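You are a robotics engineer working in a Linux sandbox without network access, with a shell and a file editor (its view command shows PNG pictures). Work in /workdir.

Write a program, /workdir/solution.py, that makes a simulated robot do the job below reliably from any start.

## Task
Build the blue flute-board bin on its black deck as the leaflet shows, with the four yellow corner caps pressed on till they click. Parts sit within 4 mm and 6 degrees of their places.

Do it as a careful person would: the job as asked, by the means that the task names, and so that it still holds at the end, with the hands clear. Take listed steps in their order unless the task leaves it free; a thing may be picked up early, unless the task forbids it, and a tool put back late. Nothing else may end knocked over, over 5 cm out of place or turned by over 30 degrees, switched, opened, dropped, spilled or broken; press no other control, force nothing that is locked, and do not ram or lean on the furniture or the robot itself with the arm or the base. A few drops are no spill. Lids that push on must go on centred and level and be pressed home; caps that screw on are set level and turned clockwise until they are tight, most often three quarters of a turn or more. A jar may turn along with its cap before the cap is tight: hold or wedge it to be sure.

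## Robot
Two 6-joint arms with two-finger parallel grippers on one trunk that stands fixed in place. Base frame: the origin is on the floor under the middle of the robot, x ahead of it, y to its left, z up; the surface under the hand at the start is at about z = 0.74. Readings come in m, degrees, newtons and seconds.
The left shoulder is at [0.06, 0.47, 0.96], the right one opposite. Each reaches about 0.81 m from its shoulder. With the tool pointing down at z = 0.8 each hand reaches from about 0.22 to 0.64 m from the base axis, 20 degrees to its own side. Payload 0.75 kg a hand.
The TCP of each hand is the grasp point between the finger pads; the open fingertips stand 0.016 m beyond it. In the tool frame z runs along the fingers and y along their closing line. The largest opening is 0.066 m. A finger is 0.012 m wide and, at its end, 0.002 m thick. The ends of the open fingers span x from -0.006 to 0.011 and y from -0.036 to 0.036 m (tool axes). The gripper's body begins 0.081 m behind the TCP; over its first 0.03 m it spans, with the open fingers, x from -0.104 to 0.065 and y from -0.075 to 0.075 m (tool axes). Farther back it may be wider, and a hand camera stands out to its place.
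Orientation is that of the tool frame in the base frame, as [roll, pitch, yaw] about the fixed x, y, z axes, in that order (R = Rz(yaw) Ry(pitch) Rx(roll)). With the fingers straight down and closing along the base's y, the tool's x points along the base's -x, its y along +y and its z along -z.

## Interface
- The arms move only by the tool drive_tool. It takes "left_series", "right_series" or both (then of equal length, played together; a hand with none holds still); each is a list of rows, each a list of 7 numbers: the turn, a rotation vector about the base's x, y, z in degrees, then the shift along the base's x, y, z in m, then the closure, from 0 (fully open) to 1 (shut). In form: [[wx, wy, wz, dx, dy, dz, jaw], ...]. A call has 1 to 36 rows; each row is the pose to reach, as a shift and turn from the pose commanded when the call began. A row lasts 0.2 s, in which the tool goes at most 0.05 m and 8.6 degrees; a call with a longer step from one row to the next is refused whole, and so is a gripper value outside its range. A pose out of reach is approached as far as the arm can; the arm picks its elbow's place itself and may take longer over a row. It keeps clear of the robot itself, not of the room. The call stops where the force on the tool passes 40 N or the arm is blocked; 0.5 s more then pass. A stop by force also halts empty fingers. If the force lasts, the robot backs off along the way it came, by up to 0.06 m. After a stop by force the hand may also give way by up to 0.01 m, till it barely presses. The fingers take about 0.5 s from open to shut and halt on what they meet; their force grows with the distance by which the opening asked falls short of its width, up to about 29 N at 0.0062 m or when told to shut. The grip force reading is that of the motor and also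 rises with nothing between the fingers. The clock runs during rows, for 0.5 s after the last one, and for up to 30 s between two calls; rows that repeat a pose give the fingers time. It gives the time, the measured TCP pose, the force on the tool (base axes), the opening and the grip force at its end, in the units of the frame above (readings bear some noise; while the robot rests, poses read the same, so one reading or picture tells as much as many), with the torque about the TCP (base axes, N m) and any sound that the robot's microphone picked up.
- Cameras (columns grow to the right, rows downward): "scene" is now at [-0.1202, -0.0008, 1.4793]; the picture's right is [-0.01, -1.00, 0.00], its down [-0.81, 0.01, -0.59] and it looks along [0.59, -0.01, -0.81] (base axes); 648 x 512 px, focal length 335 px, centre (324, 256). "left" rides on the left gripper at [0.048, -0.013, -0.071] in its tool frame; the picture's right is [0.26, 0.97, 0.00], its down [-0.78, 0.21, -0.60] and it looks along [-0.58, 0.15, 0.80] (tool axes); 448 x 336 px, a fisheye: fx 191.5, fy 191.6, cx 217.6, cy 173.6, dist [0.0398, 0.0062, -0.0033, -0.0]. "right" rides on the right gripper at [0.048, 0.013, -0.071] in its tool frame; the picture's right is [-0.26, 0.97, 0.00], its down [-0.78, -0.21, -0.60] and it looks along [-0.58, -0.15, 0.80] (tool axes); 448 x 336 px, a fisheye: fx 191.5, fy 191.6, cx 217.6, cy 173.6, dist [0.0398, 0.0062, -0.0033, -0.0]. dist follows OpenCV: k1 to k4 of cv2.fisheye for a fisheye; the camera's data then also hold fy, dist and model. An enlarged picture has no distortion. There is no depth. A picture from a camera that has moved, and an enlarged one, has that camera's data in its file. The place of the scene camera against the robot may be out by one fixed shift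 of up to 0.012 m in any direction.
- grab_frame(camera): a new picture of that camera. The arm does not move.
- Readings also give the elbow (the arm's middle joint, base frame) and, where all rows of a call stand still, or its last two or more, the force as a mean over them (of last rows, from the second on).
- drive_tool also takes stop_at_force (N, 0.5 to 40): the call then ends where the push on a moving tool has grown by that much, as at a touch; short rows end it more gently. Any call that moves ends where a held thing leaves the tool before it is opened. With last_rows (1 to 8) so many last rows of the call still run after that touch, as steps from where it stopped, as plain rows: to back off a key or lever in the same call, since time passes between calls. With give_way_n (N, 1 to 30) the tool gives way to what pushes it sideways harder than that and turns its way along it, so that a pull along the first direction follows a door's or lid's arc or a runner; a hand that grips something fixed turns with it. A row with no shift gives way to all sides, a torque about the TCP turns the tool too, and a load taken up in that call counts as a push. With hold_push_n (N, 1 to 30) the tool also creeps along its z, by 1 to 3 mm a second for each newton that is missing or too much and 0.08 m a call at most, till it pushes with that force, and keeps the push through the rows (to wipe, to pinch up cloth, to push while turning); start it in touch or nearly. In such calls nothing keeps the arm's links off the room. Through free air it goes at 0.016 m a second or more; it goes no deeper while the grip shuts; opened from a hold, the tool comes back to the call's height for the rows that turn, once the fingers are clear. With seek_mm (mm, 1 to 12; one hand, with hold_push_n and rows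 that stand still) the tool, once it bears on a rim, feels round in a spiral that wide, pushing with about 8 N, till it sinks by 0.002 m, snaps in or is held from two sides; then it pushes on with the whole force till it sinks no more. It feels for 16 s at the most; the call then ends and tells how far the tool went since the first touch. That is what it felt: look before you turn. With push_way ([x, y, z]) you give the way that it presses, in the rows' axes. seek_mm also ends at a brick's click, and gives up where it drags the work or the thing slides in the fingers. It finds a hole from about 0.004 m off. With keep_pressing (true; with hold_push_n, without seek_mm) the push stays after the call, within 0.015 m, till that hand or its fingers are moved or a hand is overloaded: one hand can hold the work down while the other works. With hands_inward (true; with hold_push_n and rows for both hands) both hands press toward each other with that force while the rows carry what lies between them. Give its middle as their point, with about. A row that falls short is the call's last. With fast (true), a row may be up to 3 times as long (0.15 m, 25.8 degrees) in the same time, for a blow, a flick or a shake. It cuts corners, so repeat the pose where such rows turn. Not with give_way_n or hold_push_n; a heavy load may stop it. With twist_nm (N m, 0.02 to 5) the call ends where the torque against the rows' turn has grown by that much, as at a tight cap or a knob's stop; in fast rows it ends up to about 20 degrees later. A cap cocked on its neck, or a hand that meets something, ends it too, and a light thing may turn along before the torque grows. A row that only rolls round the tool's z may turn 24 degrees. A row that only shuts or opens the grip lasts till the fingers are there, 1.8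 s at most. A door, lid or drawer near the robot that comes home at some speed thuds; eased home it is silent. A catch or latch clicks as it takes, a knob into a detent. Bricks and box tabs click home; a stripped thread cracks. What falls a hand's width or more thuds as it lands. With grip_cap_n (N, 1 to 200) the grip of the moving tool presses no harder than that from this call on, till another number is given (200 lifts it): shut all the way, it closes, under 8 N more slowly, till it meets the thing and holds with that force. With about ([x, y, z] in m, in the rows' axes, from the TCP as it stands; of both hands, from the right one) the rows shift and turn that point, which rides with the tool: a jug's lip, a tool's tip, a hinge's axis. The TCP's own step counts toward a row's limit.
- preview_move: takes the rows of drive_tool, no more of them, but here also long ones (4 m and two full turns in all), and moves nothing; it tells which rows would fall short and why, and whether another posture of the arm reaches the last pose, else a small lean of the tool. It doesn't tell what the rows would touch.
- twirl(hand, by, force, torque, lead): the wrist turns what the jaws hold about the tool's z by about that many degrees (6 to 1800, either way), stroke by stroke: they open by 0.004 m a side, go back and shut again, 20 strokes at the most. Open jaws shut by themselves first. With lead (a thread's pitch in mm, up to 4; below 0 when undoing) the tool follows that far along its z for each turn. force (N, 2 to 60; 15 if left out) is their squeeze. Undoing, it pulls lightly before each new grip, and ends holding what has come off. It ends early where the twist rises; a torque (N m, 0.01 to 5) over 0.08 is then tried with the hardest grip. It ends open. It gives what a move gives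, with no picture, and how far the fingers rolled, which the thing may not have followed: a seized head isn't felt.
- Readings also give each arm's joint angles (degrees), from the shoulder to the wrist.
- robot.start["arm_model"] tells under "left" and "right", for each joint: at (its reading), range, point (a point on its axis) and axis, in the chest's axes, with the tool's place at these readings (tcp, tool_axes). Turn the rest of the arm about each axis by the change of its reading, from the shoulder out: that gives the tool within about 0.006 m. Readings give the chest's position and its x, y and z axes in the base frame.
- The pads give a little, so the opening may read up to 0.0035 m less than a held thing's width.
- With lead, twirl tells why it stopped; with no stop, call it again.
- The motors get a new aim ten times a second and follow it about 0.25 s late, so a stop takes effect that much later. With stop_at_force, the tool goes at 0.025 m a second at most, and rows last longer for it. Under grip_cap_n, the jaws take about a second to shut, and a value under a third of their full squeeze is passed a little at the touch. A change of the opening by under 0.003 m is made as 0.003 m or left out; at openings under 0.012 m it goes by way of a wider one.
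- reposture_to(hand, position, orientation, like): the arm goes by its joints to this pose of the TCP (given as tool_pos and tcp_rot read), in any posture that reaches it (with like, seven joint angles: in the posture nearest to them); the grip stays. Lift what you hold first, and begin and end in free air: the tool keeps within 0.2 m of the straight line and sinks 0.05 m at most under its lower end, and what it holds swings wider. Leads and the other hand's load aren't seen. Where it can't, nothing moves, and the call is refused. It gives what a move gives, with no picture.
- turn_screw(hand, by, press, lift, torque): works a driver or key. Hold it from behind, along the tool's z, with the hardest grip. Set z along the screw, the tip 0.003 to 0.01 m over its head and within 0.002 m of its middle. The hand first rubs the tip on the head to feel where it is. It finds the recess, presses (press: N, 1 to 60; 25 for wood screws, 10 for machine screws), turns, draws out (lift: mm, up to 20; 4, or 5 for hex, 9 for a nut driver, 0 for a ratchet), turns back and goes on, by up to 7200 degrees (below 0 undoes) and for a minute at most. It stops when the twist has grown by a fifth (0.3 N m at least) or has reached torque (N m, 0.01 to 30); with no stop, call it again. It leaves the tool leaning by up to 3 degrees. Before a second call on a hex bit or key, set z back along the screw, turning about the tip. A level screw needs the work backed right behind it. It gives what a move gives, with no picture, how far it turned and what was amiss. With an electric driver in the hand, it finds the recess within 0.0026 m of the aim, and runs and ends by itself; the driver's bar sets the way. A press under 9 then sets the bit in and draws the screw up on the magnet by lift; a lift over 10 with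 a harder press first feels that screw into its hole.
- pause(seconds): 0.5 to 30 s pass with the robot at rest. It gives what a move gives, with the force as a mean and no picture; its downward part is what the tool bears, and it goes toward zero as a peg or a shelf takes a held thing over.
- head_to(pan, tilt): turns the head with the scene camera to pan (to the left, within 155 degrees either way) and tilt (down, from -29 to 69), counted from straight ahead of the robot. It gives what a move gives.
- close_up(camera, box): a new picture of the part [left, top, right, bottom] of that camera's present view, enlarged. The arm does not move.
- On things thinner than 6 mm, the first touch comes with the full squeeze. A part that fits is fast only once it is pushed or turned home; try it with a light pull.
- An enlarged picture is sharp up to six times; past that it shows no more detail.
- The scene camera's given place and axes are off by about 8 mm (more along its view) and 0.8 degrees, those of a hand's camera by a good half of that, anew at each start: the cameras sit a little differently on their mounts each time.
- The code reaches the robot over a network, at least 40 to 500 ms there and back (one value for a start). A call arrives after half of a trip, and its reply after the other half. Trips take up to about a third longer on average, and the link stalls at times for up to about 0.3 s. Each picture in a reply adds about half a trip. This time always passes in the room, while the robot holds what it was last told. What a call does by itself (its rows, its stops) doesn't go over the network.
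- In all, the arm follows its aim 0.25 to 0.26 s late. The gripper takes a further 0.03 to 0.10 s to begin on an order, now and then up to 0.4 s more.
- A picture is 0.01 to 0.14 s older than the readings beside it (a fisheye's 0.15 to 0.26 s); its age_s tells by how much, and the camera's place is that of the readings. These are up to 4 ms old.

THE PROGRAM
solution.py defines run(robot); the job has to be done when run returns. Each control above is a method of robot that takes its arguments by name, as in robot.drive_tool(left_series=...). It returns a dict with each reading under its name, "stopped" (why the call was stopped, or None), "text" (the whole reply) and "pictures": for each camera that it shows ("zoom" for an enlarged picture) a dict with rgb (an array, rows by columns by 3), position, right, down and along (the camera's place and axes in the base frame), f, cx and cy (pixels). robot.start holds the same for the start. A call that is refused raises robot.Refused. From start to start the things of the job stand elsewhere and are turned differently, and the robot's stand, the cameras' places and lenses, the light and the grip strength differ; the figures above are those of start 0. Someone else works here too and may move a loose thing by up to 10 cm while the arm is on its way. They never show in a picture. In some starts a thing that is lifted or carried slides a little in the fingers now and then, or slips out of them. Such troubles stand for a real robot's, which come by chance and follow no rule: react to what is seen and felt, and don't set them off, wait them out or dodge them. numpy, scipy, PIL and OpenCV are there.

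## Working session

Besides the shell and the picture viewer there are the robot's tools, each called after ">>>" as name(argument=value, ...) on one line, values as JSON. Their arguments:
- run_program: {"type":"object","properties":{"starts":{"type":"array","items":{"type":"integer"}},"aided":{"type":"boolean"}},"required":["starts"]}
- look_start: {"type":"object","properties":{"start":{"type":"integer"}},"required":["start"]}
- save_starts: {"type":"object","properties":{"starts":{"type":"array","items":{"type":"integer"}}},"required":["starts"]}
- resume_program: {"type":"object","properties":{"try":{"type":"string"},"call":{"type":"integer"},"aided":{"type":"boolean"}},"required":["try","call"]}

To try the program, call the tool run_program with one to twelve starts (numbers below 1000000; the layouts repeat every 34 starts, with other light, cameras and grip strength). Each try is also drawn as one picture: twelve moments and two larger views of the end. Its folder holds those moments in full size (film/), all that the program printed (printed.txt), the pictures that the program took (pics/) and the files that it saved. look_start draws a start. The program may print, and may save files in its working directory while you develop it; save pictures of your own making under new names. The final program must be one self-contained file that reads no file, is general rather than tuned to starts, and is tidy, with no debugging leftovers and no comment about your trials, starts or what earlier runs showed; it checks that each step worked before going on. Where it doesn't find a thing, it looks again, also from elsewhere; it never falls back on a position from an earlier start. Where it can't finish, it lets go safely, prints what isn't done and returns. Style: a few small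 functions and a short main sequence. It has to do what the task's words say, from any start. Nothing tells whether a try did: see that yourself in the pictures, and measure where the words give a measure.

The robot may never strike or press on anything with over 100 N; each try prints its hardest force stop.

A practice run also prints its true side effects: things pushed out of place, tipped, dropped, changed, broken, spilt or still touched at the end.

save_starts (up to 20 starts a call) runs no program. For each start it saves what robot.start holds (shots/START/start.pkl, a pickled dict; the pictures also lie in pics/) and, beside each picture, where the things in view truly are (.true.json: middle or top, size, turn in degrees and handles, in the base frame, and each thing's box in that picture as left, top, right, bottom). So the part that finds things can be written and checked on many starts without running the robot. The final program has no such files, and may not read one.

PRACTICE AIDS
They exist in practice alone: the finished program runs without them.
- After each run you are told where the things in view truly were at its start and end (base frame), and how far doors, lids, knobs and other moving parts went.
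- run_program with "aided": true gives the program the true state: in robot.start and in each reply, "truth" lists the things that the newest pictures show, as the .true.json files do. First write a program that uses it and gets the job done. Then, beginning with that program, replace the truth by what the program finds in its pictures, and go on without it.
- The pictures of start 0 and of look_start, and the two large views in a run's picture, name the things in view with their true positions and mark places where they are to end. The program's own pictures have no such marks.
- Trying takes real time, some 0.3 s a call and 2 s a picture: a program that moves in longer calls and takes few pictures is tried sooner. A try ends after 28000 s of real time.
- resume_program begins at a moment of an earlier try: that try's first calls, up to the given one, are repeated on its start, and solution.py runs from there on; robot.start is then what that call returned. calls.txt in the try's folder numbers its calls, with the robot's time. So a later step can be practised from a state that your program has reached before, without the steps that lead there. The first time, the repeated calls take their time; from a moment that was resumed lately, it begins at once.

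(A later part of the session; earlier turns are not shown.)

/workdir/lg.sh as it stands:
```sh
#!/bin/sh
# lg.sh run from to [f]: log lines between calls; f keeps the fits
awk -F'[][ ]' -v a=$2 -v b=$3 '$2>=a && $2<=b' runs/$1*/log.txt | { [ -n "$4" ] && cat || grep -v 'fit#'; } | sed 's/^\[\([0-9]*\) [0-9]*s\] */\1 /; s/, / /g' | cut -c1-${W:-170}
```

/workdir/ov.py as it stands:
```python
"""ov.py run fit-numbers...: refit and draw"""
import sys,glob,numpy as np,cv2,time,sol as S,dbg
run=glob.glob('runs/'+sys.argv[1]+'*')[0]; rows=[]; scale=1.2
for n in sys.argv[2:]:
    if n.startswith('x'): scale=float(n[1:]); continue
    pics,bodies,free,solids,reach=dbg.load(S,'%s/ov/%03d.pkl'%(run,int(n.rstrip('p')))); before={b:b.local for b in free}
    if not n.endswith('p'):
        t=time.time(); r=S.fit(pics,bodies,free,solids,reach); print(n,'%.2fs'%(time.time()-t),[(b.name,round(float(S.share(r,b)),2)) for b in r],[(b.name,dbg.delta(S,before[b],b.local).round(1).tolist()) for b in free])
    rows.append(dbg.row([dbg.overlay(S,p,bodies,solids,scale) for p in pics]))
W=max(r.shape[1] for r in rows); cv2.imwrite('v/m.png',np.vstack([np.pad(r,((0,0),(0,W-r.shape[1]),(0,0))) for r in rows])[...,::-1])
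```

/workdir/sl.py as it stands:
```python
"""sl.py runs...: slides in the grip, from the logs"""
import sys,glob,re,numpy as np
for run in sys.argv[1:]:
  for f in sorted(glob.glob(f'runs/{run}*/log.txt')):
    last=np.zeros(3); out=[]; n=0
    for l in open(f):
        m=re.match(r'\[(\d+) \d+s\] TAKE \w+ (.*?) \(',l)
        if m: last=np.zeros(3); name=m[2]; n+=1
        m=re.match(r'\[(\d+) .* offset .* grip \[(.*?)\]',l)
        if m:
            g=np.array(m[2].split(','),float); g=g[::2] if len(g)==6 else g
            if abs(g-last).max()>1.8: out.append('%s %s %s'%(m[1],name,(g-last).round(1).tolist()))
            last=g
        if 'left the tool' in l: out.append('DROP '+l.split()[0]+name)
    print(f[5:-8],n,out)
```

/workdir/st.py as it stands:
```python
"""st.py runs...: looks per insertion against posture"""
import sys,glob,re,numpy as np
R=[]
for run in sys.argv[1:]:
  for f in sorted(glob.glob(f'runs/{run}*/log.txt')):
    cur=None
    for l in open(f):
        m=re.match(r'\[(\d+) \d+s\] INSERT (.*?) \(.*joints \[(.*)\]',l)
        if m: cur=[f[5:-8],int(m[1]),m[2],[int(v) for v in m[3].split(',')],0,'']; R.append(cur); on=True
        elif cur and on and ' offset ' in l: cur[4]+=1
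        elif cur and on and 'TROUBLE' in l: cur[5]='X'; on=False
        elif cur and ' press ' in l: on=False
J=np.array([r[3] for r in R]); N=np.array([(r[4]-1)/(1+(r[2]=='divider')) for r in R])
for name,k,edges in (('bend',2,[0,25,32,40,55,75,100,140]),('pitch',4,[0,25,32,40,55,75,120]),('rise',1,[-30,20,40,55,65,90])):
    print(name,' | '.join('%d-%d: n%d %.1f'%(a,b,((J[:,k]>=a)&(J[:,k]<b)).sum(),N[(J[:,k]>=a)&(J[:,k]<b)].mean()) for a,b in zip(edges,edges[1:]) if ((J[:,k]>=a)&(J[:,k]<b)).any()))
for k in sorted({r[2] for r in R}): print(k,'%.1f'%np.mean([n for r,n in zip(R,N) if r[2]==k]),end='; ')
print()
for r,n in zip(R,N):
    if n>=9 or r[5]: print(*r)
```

>>> run_program(starts=[4,7,8,9,12,15], aided=true)

```text
start 4: the program ran to its end; ended at 1613 s after 1152 calls; force stops 0; side effects: none; picture: runs/031_start4/film.png
truly, at the start (base frame, m): bin deck middle [0.321, 0.116, 0.754], turned 80.0 degrees; grooved corner post middle [0.526, -0.053, 0.806], turned -88.0 degrees; grooved corner post middle [0.528, -0.108, 0.806], turned 2.0 degrees; grooved corner post middle [0.53, -0.163, 0.806], turned -88.0 degrees; grooved corner post middle [0.532, -0.218, 0.806], turned 2.0 degrees; long bin wall middle [0.392, 0.412, 0.791], turned -71.0 degrees; edge channel middle [0.335, -0.353, 0.748], turned -37.0 degrees; long bin wall middle [0.44, 0.428, 0.791], turned -71.0 degrees; edge channel middle [0.303, -0.14, 0.748], turned 150.0 degrees; short bin wall middle [0.25, 0.364, 0.793], turned -71.0 degrees; short bin wall middle [0.297, 0.38, 0.793], turned -71.0 degrees; short bin wall middle [0.345, 0.396, 0.793], turned -71.0 degrees; corner cap middle [0.466, -0.321, 0.748], turned -75.0 degrees; corner cap middle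 [0.615, 0.22, 0.748], turned 131.0 degrees; corner cap middle [0.638, -0.304, 0.748], turned 97.0 degrees; corner cap middle [0.457, -0.222, 0.748], turned 62.0 degrees
truly, at the end (base frame, m): bin deck middle [0.345, -0.116, 0.754], turned -92.0 degrees; grooved corner post middle [0.272, -0.214, 0.806], turned -2.0 degrees; grooved corner post middle [0.412, -0.218, 0.806], turned 88.0 degrees; grooved corner post middle [0.418, -0.018, 0.806], turned 178.0 degrees; grooved corner post middle [0.278, -0.014, 0.806], turned -92.0 degrees; long bin wall middle [0.415, -0.119, 0.811], turned 88.0 degrees; edge channel middle [0.275, -0.115, 0.85], turned 88.0 degrees; long bin wall middle [0.275, -0.115, 0.811], turned 88.0 degrees; edge channel middle [0.415, -0.119, 0.85], turned -92.0 degrees; short bin wall middle [0.344, -0.116, 0.791], turned -2.0 degrees; short bin wall middle [0.347, -0.016, 0.813], turned -2.0 degrees; short bin wall middle [0.342, -0.216, 0.813], turned -2.0 degrees; corner cap middle [0.272, -0.214, 0.866], turned 89.0 degrees; corner cap middle [0.278, -0.014, 0.866], turned -179.0 degrees; corner cap middle [0.418, -0.018, 0.866], turned 152.0 degrees; corner cap middle [0.412, -0.218, 0.866], turned -33.0 degrees
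Trouble: the channel is not where it was
The bin is built.

start 7: the program ran to its end; ended at 1443 s after 1234 calls; force stops 0; side effects: none; picture: runs/031_start7/film.png
truly, at the start (base frame, m): bin deck middle [0.456, 0.055, 0.754], turned -173.0 degrees; grooved corner post middle [0.519, -0.193, 0.806], turned -86.0 degrees; grooved corner post middle [0.523, -0.248, 0.806], turned 4.0 degrees; grooved corner post middle [0.526, -0.303, 0.806], turned -86.0 degrees; grooved corner post middle [0.529, -0.358, 0.806], turned 4.0 degrees; long bin wall middle [0.417, 0.35, 0.791], turned -63.0 degrees; edge channel middle [0.284, -0.353, 0.748], turned -85.0 degrees; long bin wall middle [0.462, 0.373, 0.791], turned -63.0 degrees; edge channel middle [0.335, -0.158, 0.748], turned 8.0 degrees; short bin wall middle [0.284, 0.281, 0.793], turned -63.0 degrees; short bin wall middle [0.328, 0.304, 0.793], turned -63.0 degrees; short bin wall middle [0.373, 0.327, 0.793], turned -63.0 degrees; corner cap middle [0.637, -0.338, 0.748], turned 8.0 degrees; corner cap middle [0.448, -0.246, 0.748], turned 14.0 degrees; corner cap middle [0.522, -0.492, 0.748], turned 126.0 degrees; corner cap middle [0.497, -0.105, 0.748], turned -99.0 degrees
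truly, at the end (base frame, m): bin deck middle [0.327, -0.095, 0.754], turned -88.0 degrees; grooved corner post middle [0.26, -0.198, 0.806], turned 2.0 degrees; grooved corner post middle [0.253, 0.002, 0.806], turned -88.0 degrees; grooved corner post middle [0.393, 0.007, 0.806], turned -178.0 degrees; grooved corner post middle [0.4, -0.193, 0.806], turned 92.0 degrees; long bin wall middle [0.397, -0.094, 0.811], turned 92.0 degrees; edge channel middle [0.257, -0.098, 0.85], turned -88.0 degrees; long bin wall middle [0.257, -0.098, 0.811], turned 92.0 degrees; edge channel middle [0.397, -0.094, 0.85], turned 92.0 degrees; short bin wall middle [0.325, -0.095, 0.791], turned 2.0 degrees; short bin wall middle [0.33, -0.195, 0.813], turned 2.0 degrees; short bin wall middle [0.323, 0.005, 0.813], turned 2.0 degrees; corner cap middle [0.26, -0.198, 0.866], turned 44.0 degrees; corner cap middle [0.393, 0.007, 0.866], turned -12.0 degrees; corner cap middle [0.4, -0.193, 0.866], turned 136.0 degrees; corner cap middle [0.253, 0.002, 0.866], turned -112.0 degrees
Trouble: the channel is not where it was
The bin is built.

start 8: the program ran to its end; ended at 883 s after 747 calls; force stops 0; side effects: fb edge1 is still touched; picture: runs/031_start8/film.png
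truly, at the start (base frame, m): bin deck middle [0.365, 0.175, 0.754], turned 169.0 degrees; grooved corner post middle [0.47, -0.171, 0.806], turned -118.0 degrees; grooved corner post middle [0.443, -0.219, 0.806], turned -28.0 degrees; grooved corner post middle [0.417, -0.268, 0.806], turned -118.0 degrees; grooved corner post middle [0.391, -0.316, 0.806], turned -28.0 degrees; long bin wall middle [0.5, 0.397, 0.791], turned -102.0 degrees; edge channel middle [0.262, -0.231, 0.748], turned -90.0 degrees; long bin wall middle [0.549, 0.387, 0.791], turned -102.0 degrees; edge channel middle [0.5, -0.101, 0.748], turned -174.0 degrees; short bin wall middle [0.353, 0.429, 0.793], turned -102.0 degrees; short bin wall middle [0.402, 0.418, 0.793], turned -102.0 degrees; short bin wall middle [0.451, 0.408, 0.793], turned -102.0 degrees; corner cap middle [0.725, -0.267, 0.748], turned -138.0 degrees; corner cap middle [0.407, 0.016, 0.748], turned 164.0 degrees; corner cap middle [0.633, -0.127, 0.748], turned 83.0 degrees; corner cap middle [0.489, 0.019, 0.748], turned -162.0 degrees
truly, at the end (base frame, m): bin deck middle [0.326, 0.182, 0.754], turned 88.0 degrees; grooved corner post middle [0.4, 0.28, 0.806], turned 178.0 degrees; grooved corner post middle [0.26, 0.284, 0.806], turned -92.0 degrees; grooved corner post middle [0.393, 0.08, 0.806], turned 88.0 degrees; grooved corner post middle [0.253, 0.085, 0.806], turned -2.0 degrees; long bin wall middle [0.257, 0.185, 0.811], turned 88.0 degrees; edge channel middle [0.262, -0.231, 0.748], turned -90.0 degrees; long bin wall middle [0.396, 0.18, 0.811], turned 88.0 degrees; edge channel middle [0.268, -0.564, 1.107], turned -148.0 degrees; short bin wall middle [0.325, 0.182, 0.791], turned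 178.0 degrees; short bin wall middle [0.331, 0.282, 0.813], turned 178.0 degrees; short bin wall middle [0.324, 0.082, 0.813], turned 178.0 degrees; corner cap middle [0.725, -0.267, 0.748], turned -138.0 degrees; corner cap middle [0.407, 0.016, 0.748], turned 164.0 degrees; corner cap middle [0.633, -0.127, 0.748], turned 83.0 degrees; corner cap middle [0.489, 0.019, 0.748], turned -162.0 degrees
Trouble: the channel is not where it was
Trouble: no channel can be taken
Trouble: no channel can be taken
Trouble: no channel can be taken
Trouble: no channel can be taken
Not finished. Still to be set: 2 channel, 4 cap

start 9: the program ran to its end; ended at 1292 s after 1181 calls; force stops 0; side effects: none; picture: runs/031_start9/film.png
truly, at the start (base frame, m): bin deck middle [0.564, -0.007, 0.754], turned -110.0 degrees; grooved corner post middle [0.557, -0.202, 0.806], turned -117.0 degrees; grooved corner post middle [0.532, -0.251, 0.806], turned -27.0 degrees; grooved corner post middle [0.507, -0.3, 0.806], turned -117.0 degrees; grooved corner post middle [0.483, -0.349, 0.806], turned -27.0 degrees; long bin wall middle [0.444, 0.323, 0.791], turned -96.0 degrees; edge channel middle [0.335, -0.32, 0.748], turned -83.0 degrees; long bin wall middle [0.494, 0.318, 0.791], turned -96.0 degrees; edge channel middle [0.405, -0.203, 0.748], turned -98.0 degrees; short bin wall middle [0.295, 0.34, 0.793], turned -96.0 degrees; short bin wall middle [0.344, 0.334, 0.793], turned -96.0 degrees; short bin wall middle [0.394, 0.329, 0.793], turned -96.0 degrees; corner cap middle [0.309, -0.196, 0.748], turned 69.0 degrees; corner cap middle [0.702, -0.181, 0.748], turned -144.0 degrees; corner cap middle [0.391, -0.017, 0.748], turned 92.0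 degrees; corner cap middle [0.708, -0.291, 0.748], turned 144.0 degrees
truly, at the end (base frame, m): bin deck middle [0.442, -0.057, 0.754], turned 66.0 degrees; grooved corner post middle [0.466, -0.177, 0.806], turned 66.0 degrees; grooved corner post middle [0.547, 0.006, 0.806], turned 156.0 degrees; grooved corner post middle [0.338, -0.12, 0.806], turned -24.0 degrees; grooved corner post middle [0.418, 0.063, 0.806], turned -114.0 degrees; long bin wall middle [0.378, -0.028, 0.811], turned 66.0 degrees; edge channel middle [0.378, -0.029, 0.85], turned 66.0 degrees; long bin wall middle [0.506, -0.086, 0.811], turned 66.0 degrees; edge channel middle [0.506, -0.086, 0.85], turned -114.0 degrees; short bin wall middle [0.441, -0.056, 0.791], turned -24.0 degrees; short bin wall middle [0.482, 0.035, 0.813], turned -24.0 degrees; short bin wall middle [0.401, -0.148, 0.813], turned -24.0 degrees; corner cap middle [0.418, 0.063, 0.866], turned 25.0 degrees; corner cap middle [0.547, 0.006, 0.866], turned -121.0 degrees; corner cap middle [0.338, -0.12, 0.866], turned 93.0 degrees; corner cap middle [0.466, -0.177, 0.866], turned -175.0 degrees
The bin is built.

start 12: the program ran to its end; ended at 1338 s after 1255 calls; force stops 0; side effects: none; picture: runs/031_start12/film.png
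truly, at the start (base frame, m): bin deck middle [0.554, 0.081, 0.754], turned 177.0 degrees; grooved corner post middle [0.642, -0.092, 0.806], turned -74.0 degrees; grooved corner post middle [0.657, -0.145, 0.806], turned 16.0 degrees; grooved corner post middle [0.672, -0.198, 0.806], turned -74.0 degrees; grooved corner post middle [0.687, -0.251, 0.806], turned 16.0 degrees; long bin wall middle [0.496, 0.319, 0.791], turned -93.0 degrees; edge channel middle [0.412, -0.233, 0.748], turned -101.0 degrees; long bin wall middle [0.546, 0.317, 0.791], turned -93.0 degrees; edge channel middle [0.394, -0.092, 0.748], turned 6.0 degrees; short bin wall middle [0.347, 0.326, 0.793], turned -93.0 degrees; short bin wall middle [0.396, 0.324, 0.793], turned -93.0 degrees; short bin wall middle [0.446, 0.322, 0.793], turned -93.0 degrees; corner cap middle [0.327, -0.037, 0.748], turned -105.0 degrees; corner cap middle [0.39, 0.115, 0.748], turned -139.0 degrees; corner cap middle [0.397, 0.045, 0.748], turned -25.0 degrees; corner cap middle [0.515, -0.344, 0.748], turned 91.0 degrees
truly, at the end (base frame, m): bin deck middle [0.436, -0.114, 0.754], turned -151.0 degrees; grooved corner post middle [0.315, -0.101, 0.806], turned -61.0 degrees; grooved corner post middle [0.49, -0.005, 0.806], turned -152.0 degrees; grooved corner post middle [0.381, -0.224, 0.806], turned 29.0 degrees; grooved corner post middle [0.557, -0.128, 0.806], turned 119.0 degrees; long bin wall middle [0.402, -0.053, 0.811], turned 29.0 degrees; edge channel middle [0.468, -0.176, 0.85], turned -151.0 degrees; long bin wall middle [0.468, -0.176, 0.811], turned 29.0 degrees; edge channel middle [0.402, -0.053, 0.85], turned -151.0 degrees; short bin wall middle [0.435, -0.114, 0.791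], turned -61.0 degrees; short bin wall middle [0.524, -0.067, 0.813], turned -61.0 degrees; short bin wall middle [0.349, -0.163, 0.813], turned -62.0 degrees; corner cap middle [0.315, -0.101, 0.866], turned -146.0 degrees; corner cap middle [0.49, -0.005, 0.866], turned 156.0 degrees; corner cap middle [0.557, -0.128, 0.866], turned -28.0 degrees; corner cap middle [0.381, -0.224, 0.866], turned 54.0 degrees
The bin is built.

start 15: the program ran to its end; ended at 1380 s after 1246 calls; force stops 0; side effects: none; picture: runs/031_start15/film.png
truly, at the start (base frame, m): bin deck middle [0.603, 0.122, 0.754], turned 120.0 degrees; grooved corner post middle [0.662, -0.124, 0.806], turned -76.0 degrees; grooved corner post middle [0.676, -0.177, 0.806], turned 14.0 degrees; grooved corner post middle [0.689, -0.231, 0.806], turned -76.0 degrees; grooved corner post middle [0.703, -0.284, 0.806], turned 14.0 degrees; long bin wall middle [0.483, 0.389, 0.791], turned -103.0 degrees; edge channel middle [0.407, -0.008, 0.748], turned 85.0 degrees; long bin wall middle [0.532, 0.378, 0.791], turned -103.0 degrees; edge channel middle [0.47, -0.164, 0.748], turned -99.0 degrees; short bin wall middle [0.337, 0.423, 0.793], turned -103.0 degrees; short bin wall middle [0.386, 0.412, 0.793], turned -103.0 degrees; short bin wall middle [0.434, 0.401, 0.793], turned -103.0 degrees; corner cap middle [0.405, -0.279, 0.748], turned 91.0 degrees; corner cap middle [0.374, 0.216, 0.748], turned -166.0 degrees; corner cap middle [0.344, -0.094, 0.748], turned 27.0 degrees; corner cap middle [0.569, -0.229, 0.748], turned 68.0 degrees
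truly, at the end (base frame, m): bin deck middle [0.436, -0.04, 0.754], turned -6.0 degrees; grooved corner post middle [0.543, 0.019, 0.806], turned 174.0 degrees; grooved corner post middle [0.329, -0.099, 0.806], turned -6.0 degrees; grooved corner post middle [0.344, 0.04, 0.806], turned -96.0 degrees; grooved corner post middle [0.528, -0.12, 0.806], turned 84.0 degrees; long bin wall middle [0.443, 0.03, 0.811], turned 174.0 degrees; edge channel middle [0.443, 0.029, 0.85], turned -6.0 degrees; long bin wall middle [0.428, -0.11, 0.811], turned 174.0 degrees; edge channel middle [0.428, -0.11, 0.85], turned 174.0 degrees; short bin wall middle [0.436, -0.04, 0.791], turned -96.0 degrees; short bin wall middle [0.535, -0.051, 0.813], turned 84.0 degrees; short bin wall middle [0.336, -0.03, 0.813], turned 84.0 degrees; corner cap middle [0.528, -0.12, 0.866], turned 141.0 degrees; corner cap middle [0.344, 0.04, 0.866], turned -175.0 degrees; corner cap middle [0.543, 0.019, 0.866], turned -68.0 degrees; corner cap middle [0.329, -0.099, 0.866], turned 165.0 degrees
Trouble: the left arm is held up
Trouble: the left arm is held up
The bin is built.
```

```bash
cd /workdir && for s in 4 7 8 15; do echo "== $s"; grep -B4 TROUBLE runs/031_start$s/log.txt | grep -v SURVEY | head -14 | sed 's/^\[\([0-9]*\) [0-9]*s\] */\1 /; s/, / /g; s/ [a-z][a-z]=0.00//g' | cut -c1-190; done; python3 st.py 031; python3 sl.py 031
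```

```text
== 4
803 fit#257 0.2s ch=0.96 ca=0.71 ca=0.72 | hand[0.9 -2.8 1.7 -0.8 -0.0 0.2]
808 fit#258 0.2s ca=0.74 ca=0.70 | 
808 fit#259 0.2s ca=0.71 ca=0.71 | 
808 fit#260 0.1s ch=0.03 ca=0.73 ca=0.68 | hand[0.0 -1.6 -0.2 0.0 0.0 -0.1] channel[-0.0 -7.5 -0.0 0.0 -0.0 -2.5]
808 TROUBLE the channel is not where it was
== 7
761 fit#253 0.4s ch=0.93 wa=0.51 st=0.61 po=0.77 ca=0.34 ca=0.67 ch=0.85 | hand[2.6 -2.1 1.5 -0.6 -1.0 0.2] stand[0.8 0.1 -0.0 -0.0 -0.0 -0.1]
766 fit#254 0.3s wa=0.38 st=0.71 po=0.80 ca=0.79 ch=0.75 | hand[0.4 0.4 -2.4 0.3 -0.2 -0.0] stand[-2.5 0.4 -0.0 -0.0 0.0 0.4]
766 fit#255 0.3s wa=0.38 st=0.74 po=0.79 ca=0.80 ch=0.69 | hand[0.1 0.8 -3.6 0.7 0.1 -0.1] channel[-0.0 -1.9 0.0 0.0 0.0 0.1] stand[-2.8 -0.7 -0.0 -0.0 0.0 0.2] channel[2.5 0.0 0.0 -0.0 0.0 
766 fit#256 0.3s ch=0.01 wa=0.38 st=0.76 po=0.80 ca=0.80 ch=0.66 | hand[0.9 -0.2 -7.4 1.1 0.8 -0.8] channel[-0.0 -5.2 0.0 0.0 0.0 2.6] stand[-3.4 -4.8 -0.0 0.0 0.0 0.8]
766 TROUBLE the channel is not where it was
== 8
723 offset [0.2 -1.0 19.8 0.7 1.3 -0.1] grip [-3.6 1.3 17.7] lean [0.2 0.0] Fz 5.5
727 fit#259 0.4s ch=0.23 de=0.87 di=0.68 wa=0.90 wa=0.20 wa=0.40 wa=0.28 po=0.83 po=0.90 po=0.52 po=0.33 | hand[2.3 0.0 0.3 0.6 0.4 -0.3] grip[-2.6 0.4 0.8 0.3 2.8 0.6]
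727 fit#260 0.6s ch=0.32 de=0.87 di=0.78 wa=0.90 wa=0.14 wa=0.45 wa=0.33 po=0.83 po=0.91 po=0.52 po=0.43 | hand[1.9 -0.2 0.1 0.4 0.7 -0.2] grip[-1.0 -0.5 1.4 -0.5 6.4 -0.4]
727 fit#261 0.6s ch=0.20 de=0.84 di=0.60 wa=0.89 wa=0.08 wa=0.39 wa=0.35 po=0.83 po=0.90 po=0.21 po=0.24 | hand[5.0 -4.8 -8.0 -1.4 -1.5 0.2] grip[-5.9 -0.1 -1.9 -0.1 0.4 0.0]
727 TROUBLE the channel is not where it was
734 fit#262 0.7s ra=0.97 di=0.91 wa=0.83 wa=0.82 wa=0.94 wa=0.91 de=0.88 st=0.96 po=0.87 po=0.82 po=0.80 po=0.81 ca=0.55 ca=0.68 ca=0.60 ca=0.61 ch=0.92 | 
734 DIFFERS ['channel(268,-563,-147) e[20.0 5.0 -45.0] a-13 tilt64']
734 TROUBLE no channel can be taken
738 fit#263 0.7s ra=0.96 di=0.90 wa=0.82 wa=0.79 wa=0.93 wa=0.91 de=0.88 st=0.96 po=0.88 po=0.80 po=0.80 po=0.79 ca=0.60 ca=0.67 ca=0.60 ca=0.57 ch=0.93 | 
738 DIFFERS ['channel(268,-564,-147) e[20.0 6.0 -45.0] a-12 tilt64']
738 TROUBLE no channel can be taken
742 fit#264 0.8s ra=0.96 di=0.92 wa=0.82 wa=0.79 wa=0.95 wa=0.88 de=0.88 st=0.96 po=0.87 po=0.78 po=0.79 po=0.79 ca=0.57 ca=0.65 ca=0.60 ca=0.55 ch=0.93 | 
742 DIFFERS ['channel(268,-564,-148) e[20.0 6.0 -45.0] a-12 tilt64']
742 TROUBLE no channel can be taken
== 15
1112 says ['left hand out of reach approached as far as the arm can: row 1 (row 1: joint 2 at its end (1 is at the shoulder); short by 0.008 m and 1.0 degrees)']
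1113 says ['left hand out of reach approached as far as the arm can: row 1 (row 1: joint 2 at its end (1 is at the shoulder); short by 0.008 m and 1.0 degrees)']
1114 says ['left hand out of reach approached as far as the arm can: row 1 (row 1: joint 2 at its end (1 is at the shoulder); short by 0.008 m and 1.0 degrees)']
1115 says ['left hand out of reach approached as far as the arm can: row 1 (row 1: joint 2 at its end (1 is at the shoulder); short by 0.008 m and 2.0 degrees)']
1117 TROUBLE the left arm is held up
1119 TROUBLE the left arm is held up
bend 32-40: n3 3.7 | 40-55: n34 4.0 | 55-75: n28 3.8 | 75-100: n17 2.8 | 100-140: n3 2.5
pitch 25-32: n1 4.0 | 32-40: n8 3.4 | 40-55: n25 3.1 | 55-75: n50 3.9 | 75-120: n1 3.0
rise -30-20: n2 2.5 | 20-40: n15 2.7 | 40-55: n36 3.8 | 55-65: n28 4.1 | 65-90: n4 3.5
cap 3.1; channel 5.6; divider 3.3; long wall 3.3; post 3.7; short wall 3.1; 
031_start12 233 post [45, 59, 50, -17, 44, 34] 10 
031_start4 693 channel [-62, 54, 57, 33, 71, -98] 12 
031_start8 687 channel [71, 61, 47, 19, 32, -29] 7 X
031_start9 745 channel [66, 61, 43, -27, 62, 65] 12 
031_start12 15 ['148 post [0.3, -3.3, -0.7]', '168 post [-0.7, 2.9, 0.3]', '240 post [1.1, -2.1, -1.1]', '245 post [0.4, -2.0, -0.3]', '288 post [0.1, 2.8, -0.1]', '364 post [6.7, 7.9, -3.1]', '839 channel [-2.6, -0.5, 0.1]']
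031_start15 15 ['86 post [8.1, 11.7, -2.8]', '254 post [0.8, -2.0, -1.5]', '933 channel [2.0, 1.0, 0.9]']
031_start4 16 ['705 channel [3.4, -2.1, -0.2]', '714 channel [0.5, 0.3, -3.9]', '719 channel [2.3, -0.8, -1.0]', '728 channel [1.3, 0.0, -4.5]', '733 channel [1.9, -0.1, -1.1]', '742 channel [1.2, 0.3, -3.2]']
031_start7 16 ['824 channel [2.0, -0.5, -0.7]', '913 channel [-2.1, 0.2, 0.5]', '1194 cap [-0.2, -2.0, 0.3]']
031_start8 10 ['501 short wall [0.3, 4.4, -0.7]', '703 channel [-2.1, 1.3, 7.8]', '708 channel [-0.9, 0.8, 3.2]', '713 channel [-0.6, 0.7, 2.3]']
031_start9 15 ['400 long wall [2.1, -0.3, -0.6]', '451 long wall [2.5, -1.3, -0.1]', '677 divider [0.8, 2.0, 0.1]', '781 channel [0.4, 0.4, -3.7]', '790 channel [-0.8, -0.5, -1.9]', '795 channel [2.6, 0.0, 0.5]', '953 cap [-1.0, -2.5, 0.5]']
```

```bash
cd /workdir && python3 ov.py 031_start4 257 258p x0.8 | cut -c1-100; cp v/m.png v/m1.png; python3 ov.py 031_start7 254p x0.8; python3 -c "
import cv2,numpy as np
a,b=cv2.imread('v/m1.png'),cv2.imread('v/m.png'); cv2.imwrite('v/m.png',np.vstack([a,b]))"; W=150 ./lg.sh 031_start4 690 810 | grep -v SURVEY;  W=150 ./lg.sh 031_start8 655 727
```

```text
257 0.16s [('channel', 0.96), ('cap', 0.71), ('cap', 0.72)] [('right hand', [0.9, -2.8, 1.7, -0.8, -
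693 INSERT channel (0,70,180) joints [-62 54 57 33 71 -98]
700 offset [-1.5 -6.0 51.4 -0.5 0.3 -0.1] grip [0.7 0.5 0.2] lean [-0.0 -0.2] Fz -5.9
705 offset [-4.8 0.8 18.4 0.2 -0.0 0.1] grip [4.1 -1.6 0.0] lean [-0.0 -0.1] Fz 4.2
710 offset [-0.1 0.1 20.1 -0.1 -0.0 -0.1] grip [4.2 -1.7 -0.0] lean [-0.0 -0.1] Fz 3.7
714 offset [1.1 -0.5 11.3 -0.0 -4.3 -0.0] grip [4.7 -1.4 -3.9] lean [-0.1 -0.2] Fz 3.2
719 offset [-2.3 0.8 19.8 0.1 -0.8 -0.2] grip [7.0 -2.2 -4.9] lean [-0.0 -0.2] Fz 3.0
724 offset [0.1 -0.2 19.0 -0.1 0.2 0.3] grip [6.9 -2.3 -5.0] lean [-0.0 -0.2] Fz 3.6
728 offset [0.2 0.1 12.5 -0.5 -4.7 0.3] grip [8.2 -2.3 -9.5] lean [-0.0 -1.0] Fz 4.4
733 offset [-0.9 -1.8 19.8 0.7 -0.7 0.0] grip [10.1 -2.4 -10.6] lean [-0.0 -0.1] Fz 3.1
738 offset [0.8 -0.3 18.5 0.0 0.1 0.0] grip [10.0 -2.4 -10.6] lean [0.0 -0.1] Fz 3.1
742 offset [0.5 -0.2 13.0 -0.3 -3.3 0.3] grip [11.2 -2.1 -13.8] lean [-0.0 -0.8] Fz 6.6
747 offset [-0.8 -0.7 20.3 -0.2 -0.6 0.0] grip [12.7 -2.4 -14.4] lean [-0.0 -0.1] Fz 3.7
751 offset [-0.5 1.0 8.1 0.1 0.1 0.2] grip [13.0 -2.5 -14.4] lean [0.0 -0.2] Fz 2.4
754 press 10 sank 2.8 F [4.8 -7.8 14.1] opening 11.2
757 offset [2.6 1.5 1.2 0.2 -0.1 0.1] grip [11.3 -1.9 -14.4] lean [0.1 0.3] Fz 5.7
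762 seated [0.4 0.2 2.0 0.1 -0.0 -0.0]
768 DRAG left short wall (478,159,-64) lean 10 head -64 tilt 0 cost 0.0 (388,116,-154) -> (390,32,-108) 6
788 press 5 sank 0.5 F [1.6 0.1 9.2] opening 2.9
796 TAKE right channel (335,-363,-39) lean 10 head -39 tilt 0 cost 1.7
808 TROUBLE the channel is not where it was
659 seated [1.0 -0.1 0.4 -0.6 0.1 -0.1]
662 SURVEY
665 TAKE right channel (494,-105,5) lean 40 head 5 tilt 0 cost 3.1
687 INSERT channel (0,-70,180) joints [71 61 47 19 32 -29]
694 offset [10.5 -0.2 55.8 -1.3 -2.5 1.2] grip [0.6 -0.9 -0.3] lean [-0.1 -0.5] Fz -1.2
699 offset [-0.1 0.2 20.6 -0.0 1.5 -0.2] grip [-0.5 -0.2 1.0] lean [0.3 -0.3] Fz 5.0
703 offset [-0.4 -0.7 10.1 -0.1 7.4 -0.3] grip [-2.6 1.1 8.8] lean [0.2 -1.4] Fz 6.0
708 offset [-1.6 -3.8 19.9 -0.2 3.3 -1.0] grip [-3.5 1.9 12.0] lean [0.1 -0.1] Fz 5.0
713 offset [-0.9 -2.1 18.7 -0.7 2.1 -1.3] grip [-4.1 2.6 14.3] lean [0.1 0.1] Fz 5.4
718 offset [-0.7 -1.6 22.6 0.0 2.0 -0.0] grip [-3.2 0.9 16.0] lean [0.2 -0.1] Fz 4.7
723 offset [0.2 -1.0 19.8 0.7 1.3 -0.1] grip [-3.6 1.3 17.7] lean [0.2 0.0] Fz 5.5
727 TROUBLE the channel is not where it was
```

View /workdir/v/m.png

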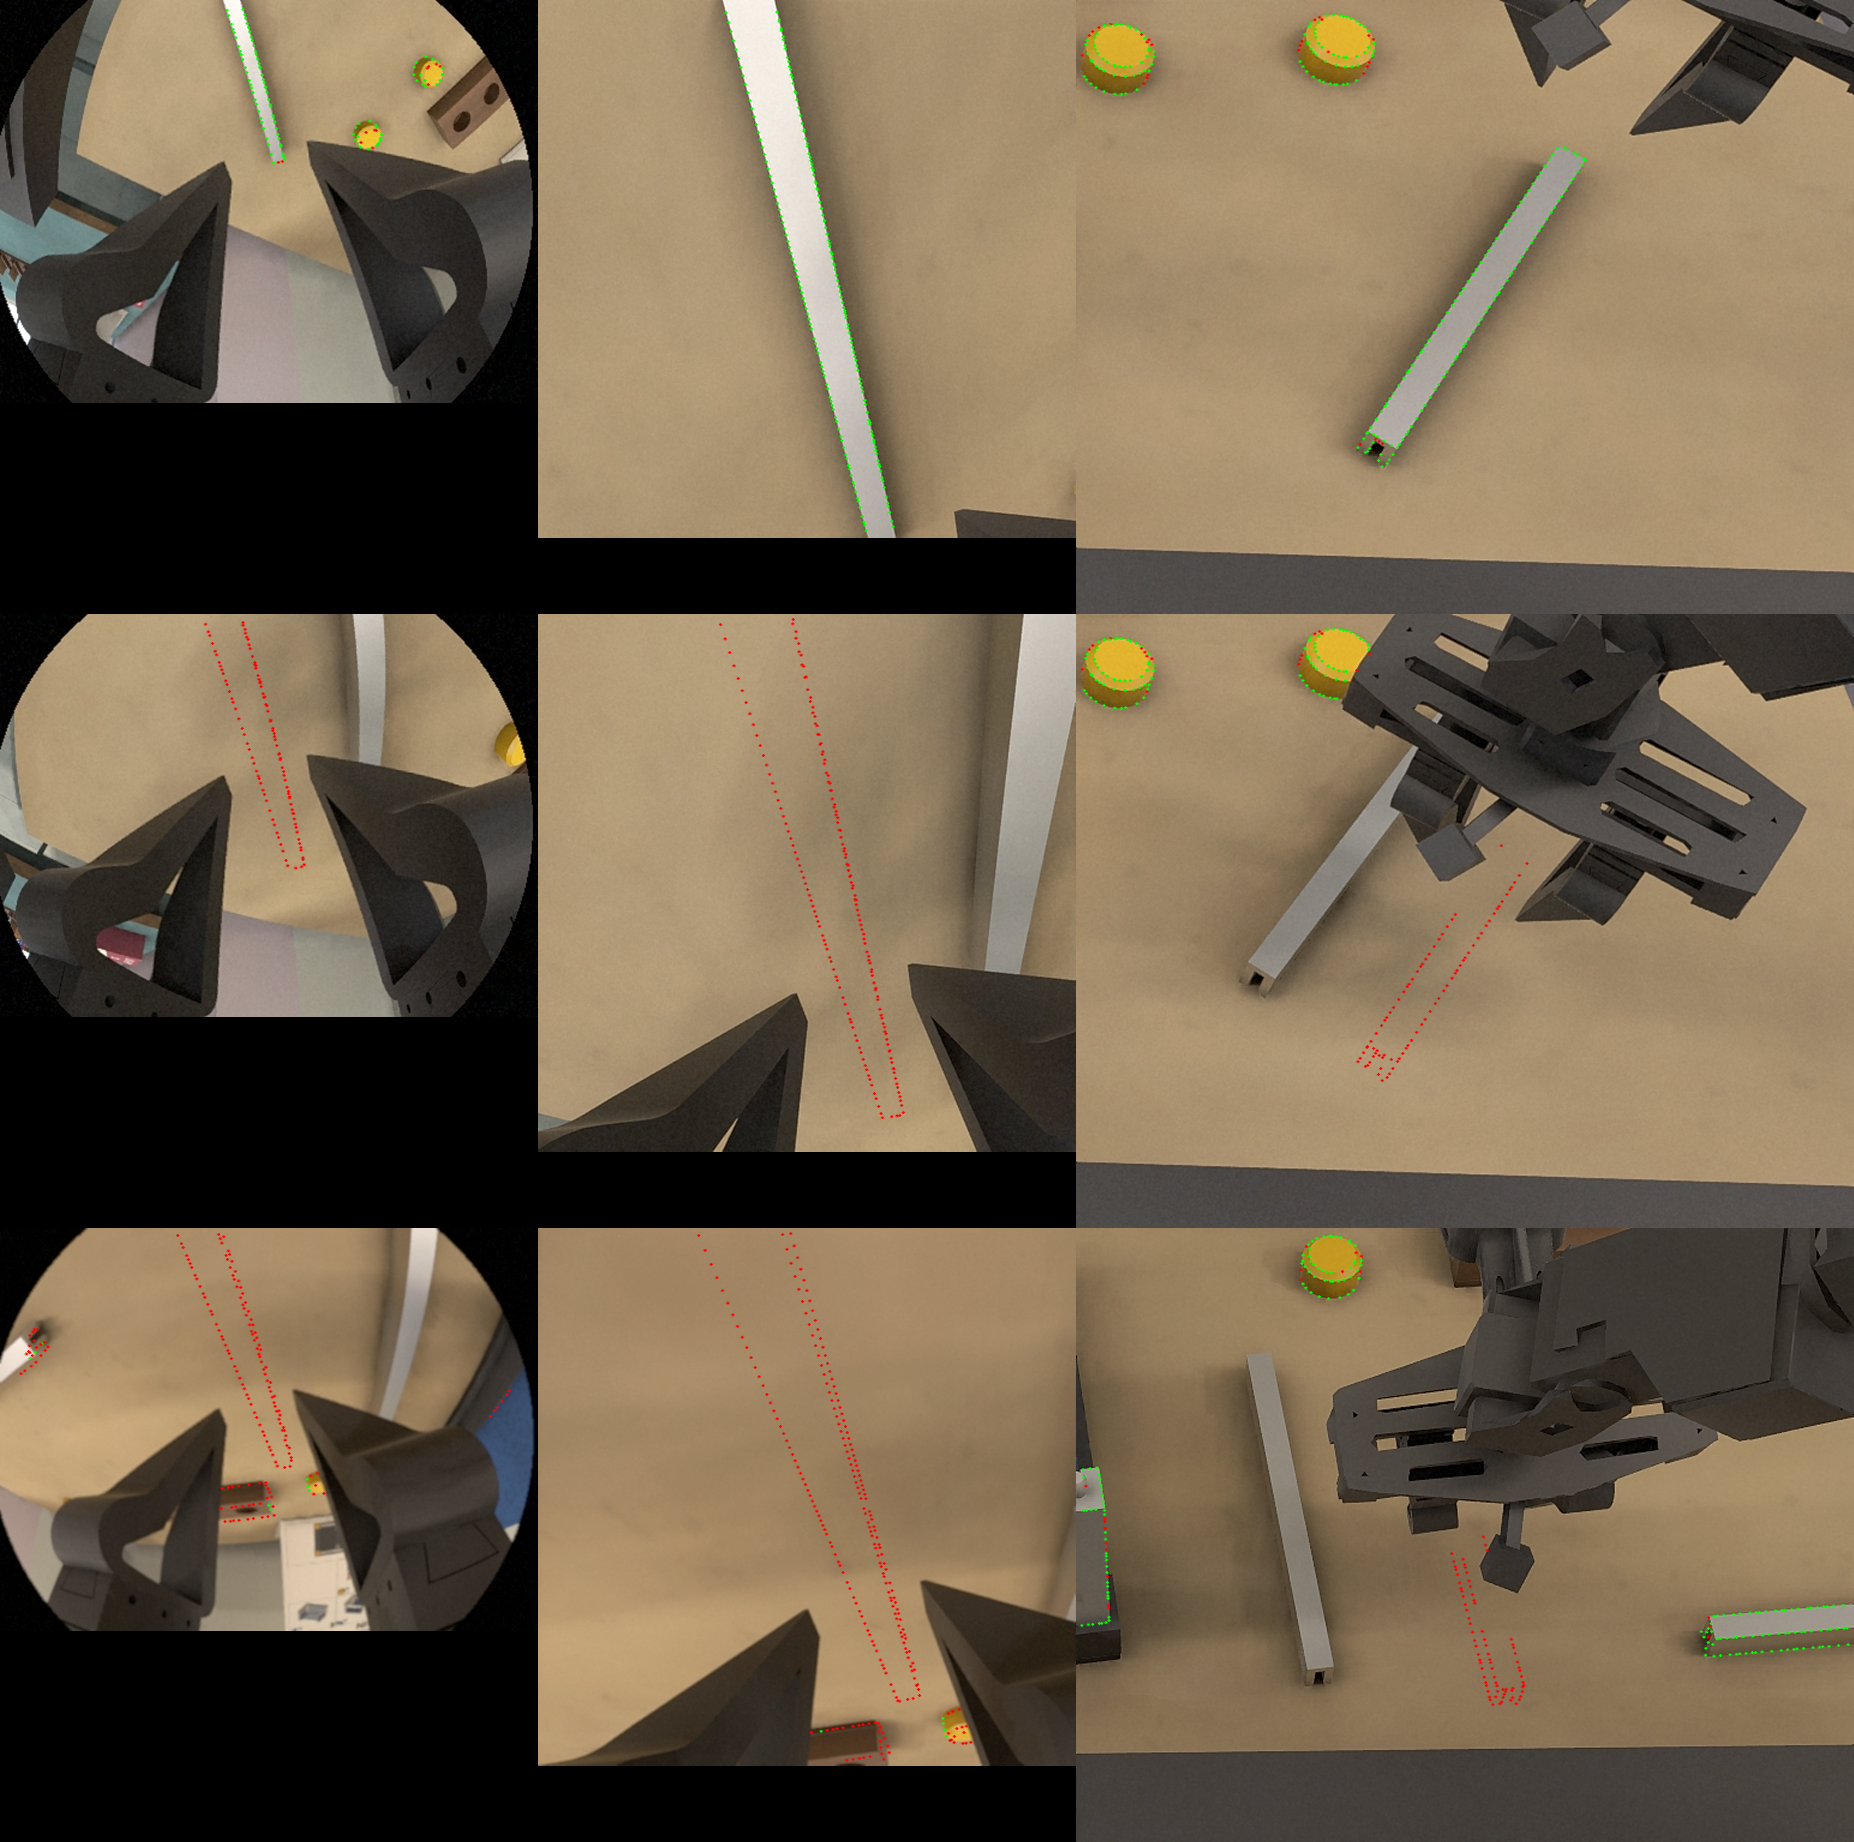

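```bash
cd /workdir && W=120 ./lg.sh 031_start8 680 727 f | grep fit# | cut -c1-30 | tr '\n' ';'; python3 ov.py 031_start8 253 254 258 x0.75 | cut -c1-60
```

```text
681 fit#237 0.2s ch=0.77 st=0.;687 fit#238 0.1s ch=0.67 | han;691 fit#239 0.1s ra=0.00 di=0.;691 fit#240 0.1s ra=0.00 di=0.;691 fit#241 0.1s ra=0.00 di=0.;691 fit#242 0.1s ra=0.00 di=0.;694 fit#243 0.9s ch=0.67 de=0.;699 fit#244 0.5s ch=0.69 de=0.;703 fit#245 0.4s ch=0.58 de=0.;703 fit#246 0.6s ch=0.64 de=0.;708 fit#247 0.5s ch=0.55 de=0.;708 fit#248 0.6s ch=0.53 de=0.;708 fit#249 0.7s ch=0.49 de=0.;713 fit#250 0.4s ch=0.45 de=0.;713 fit#251 0.6s ch=0.47 de=0.;713 fit#252 0.7s ch=0.42 de=0.;718 fit#253 0.4s ch=0.53 de=0.;718 fit#254 0.6s ch=0.49 de=0.;718 fit#255 0.9s ch=0.47 de=0.;723 fit#256 0.4s ch=0.52 de=0.;723 fit#257 0.5s ch=0.45 de=0.;723 fit#258 0.5s ch=0.45 de=0.;727 fit#259 0.4s ch=0.23 de=0.;727 fit#260 0.6s ch=0.32 de=0.;727 fit#261 0.6s ch=0.20 de=0.;253 0.38s [('channel', 0.53), ('deck', 0.85), ('divider', 0.
254 0.51s [('channel', 0.49), ('deck', 0.79), ('divider', 0.
258 0.52s [('channel', 0.45), ('deck', 0.81), ('divider', 0.
```

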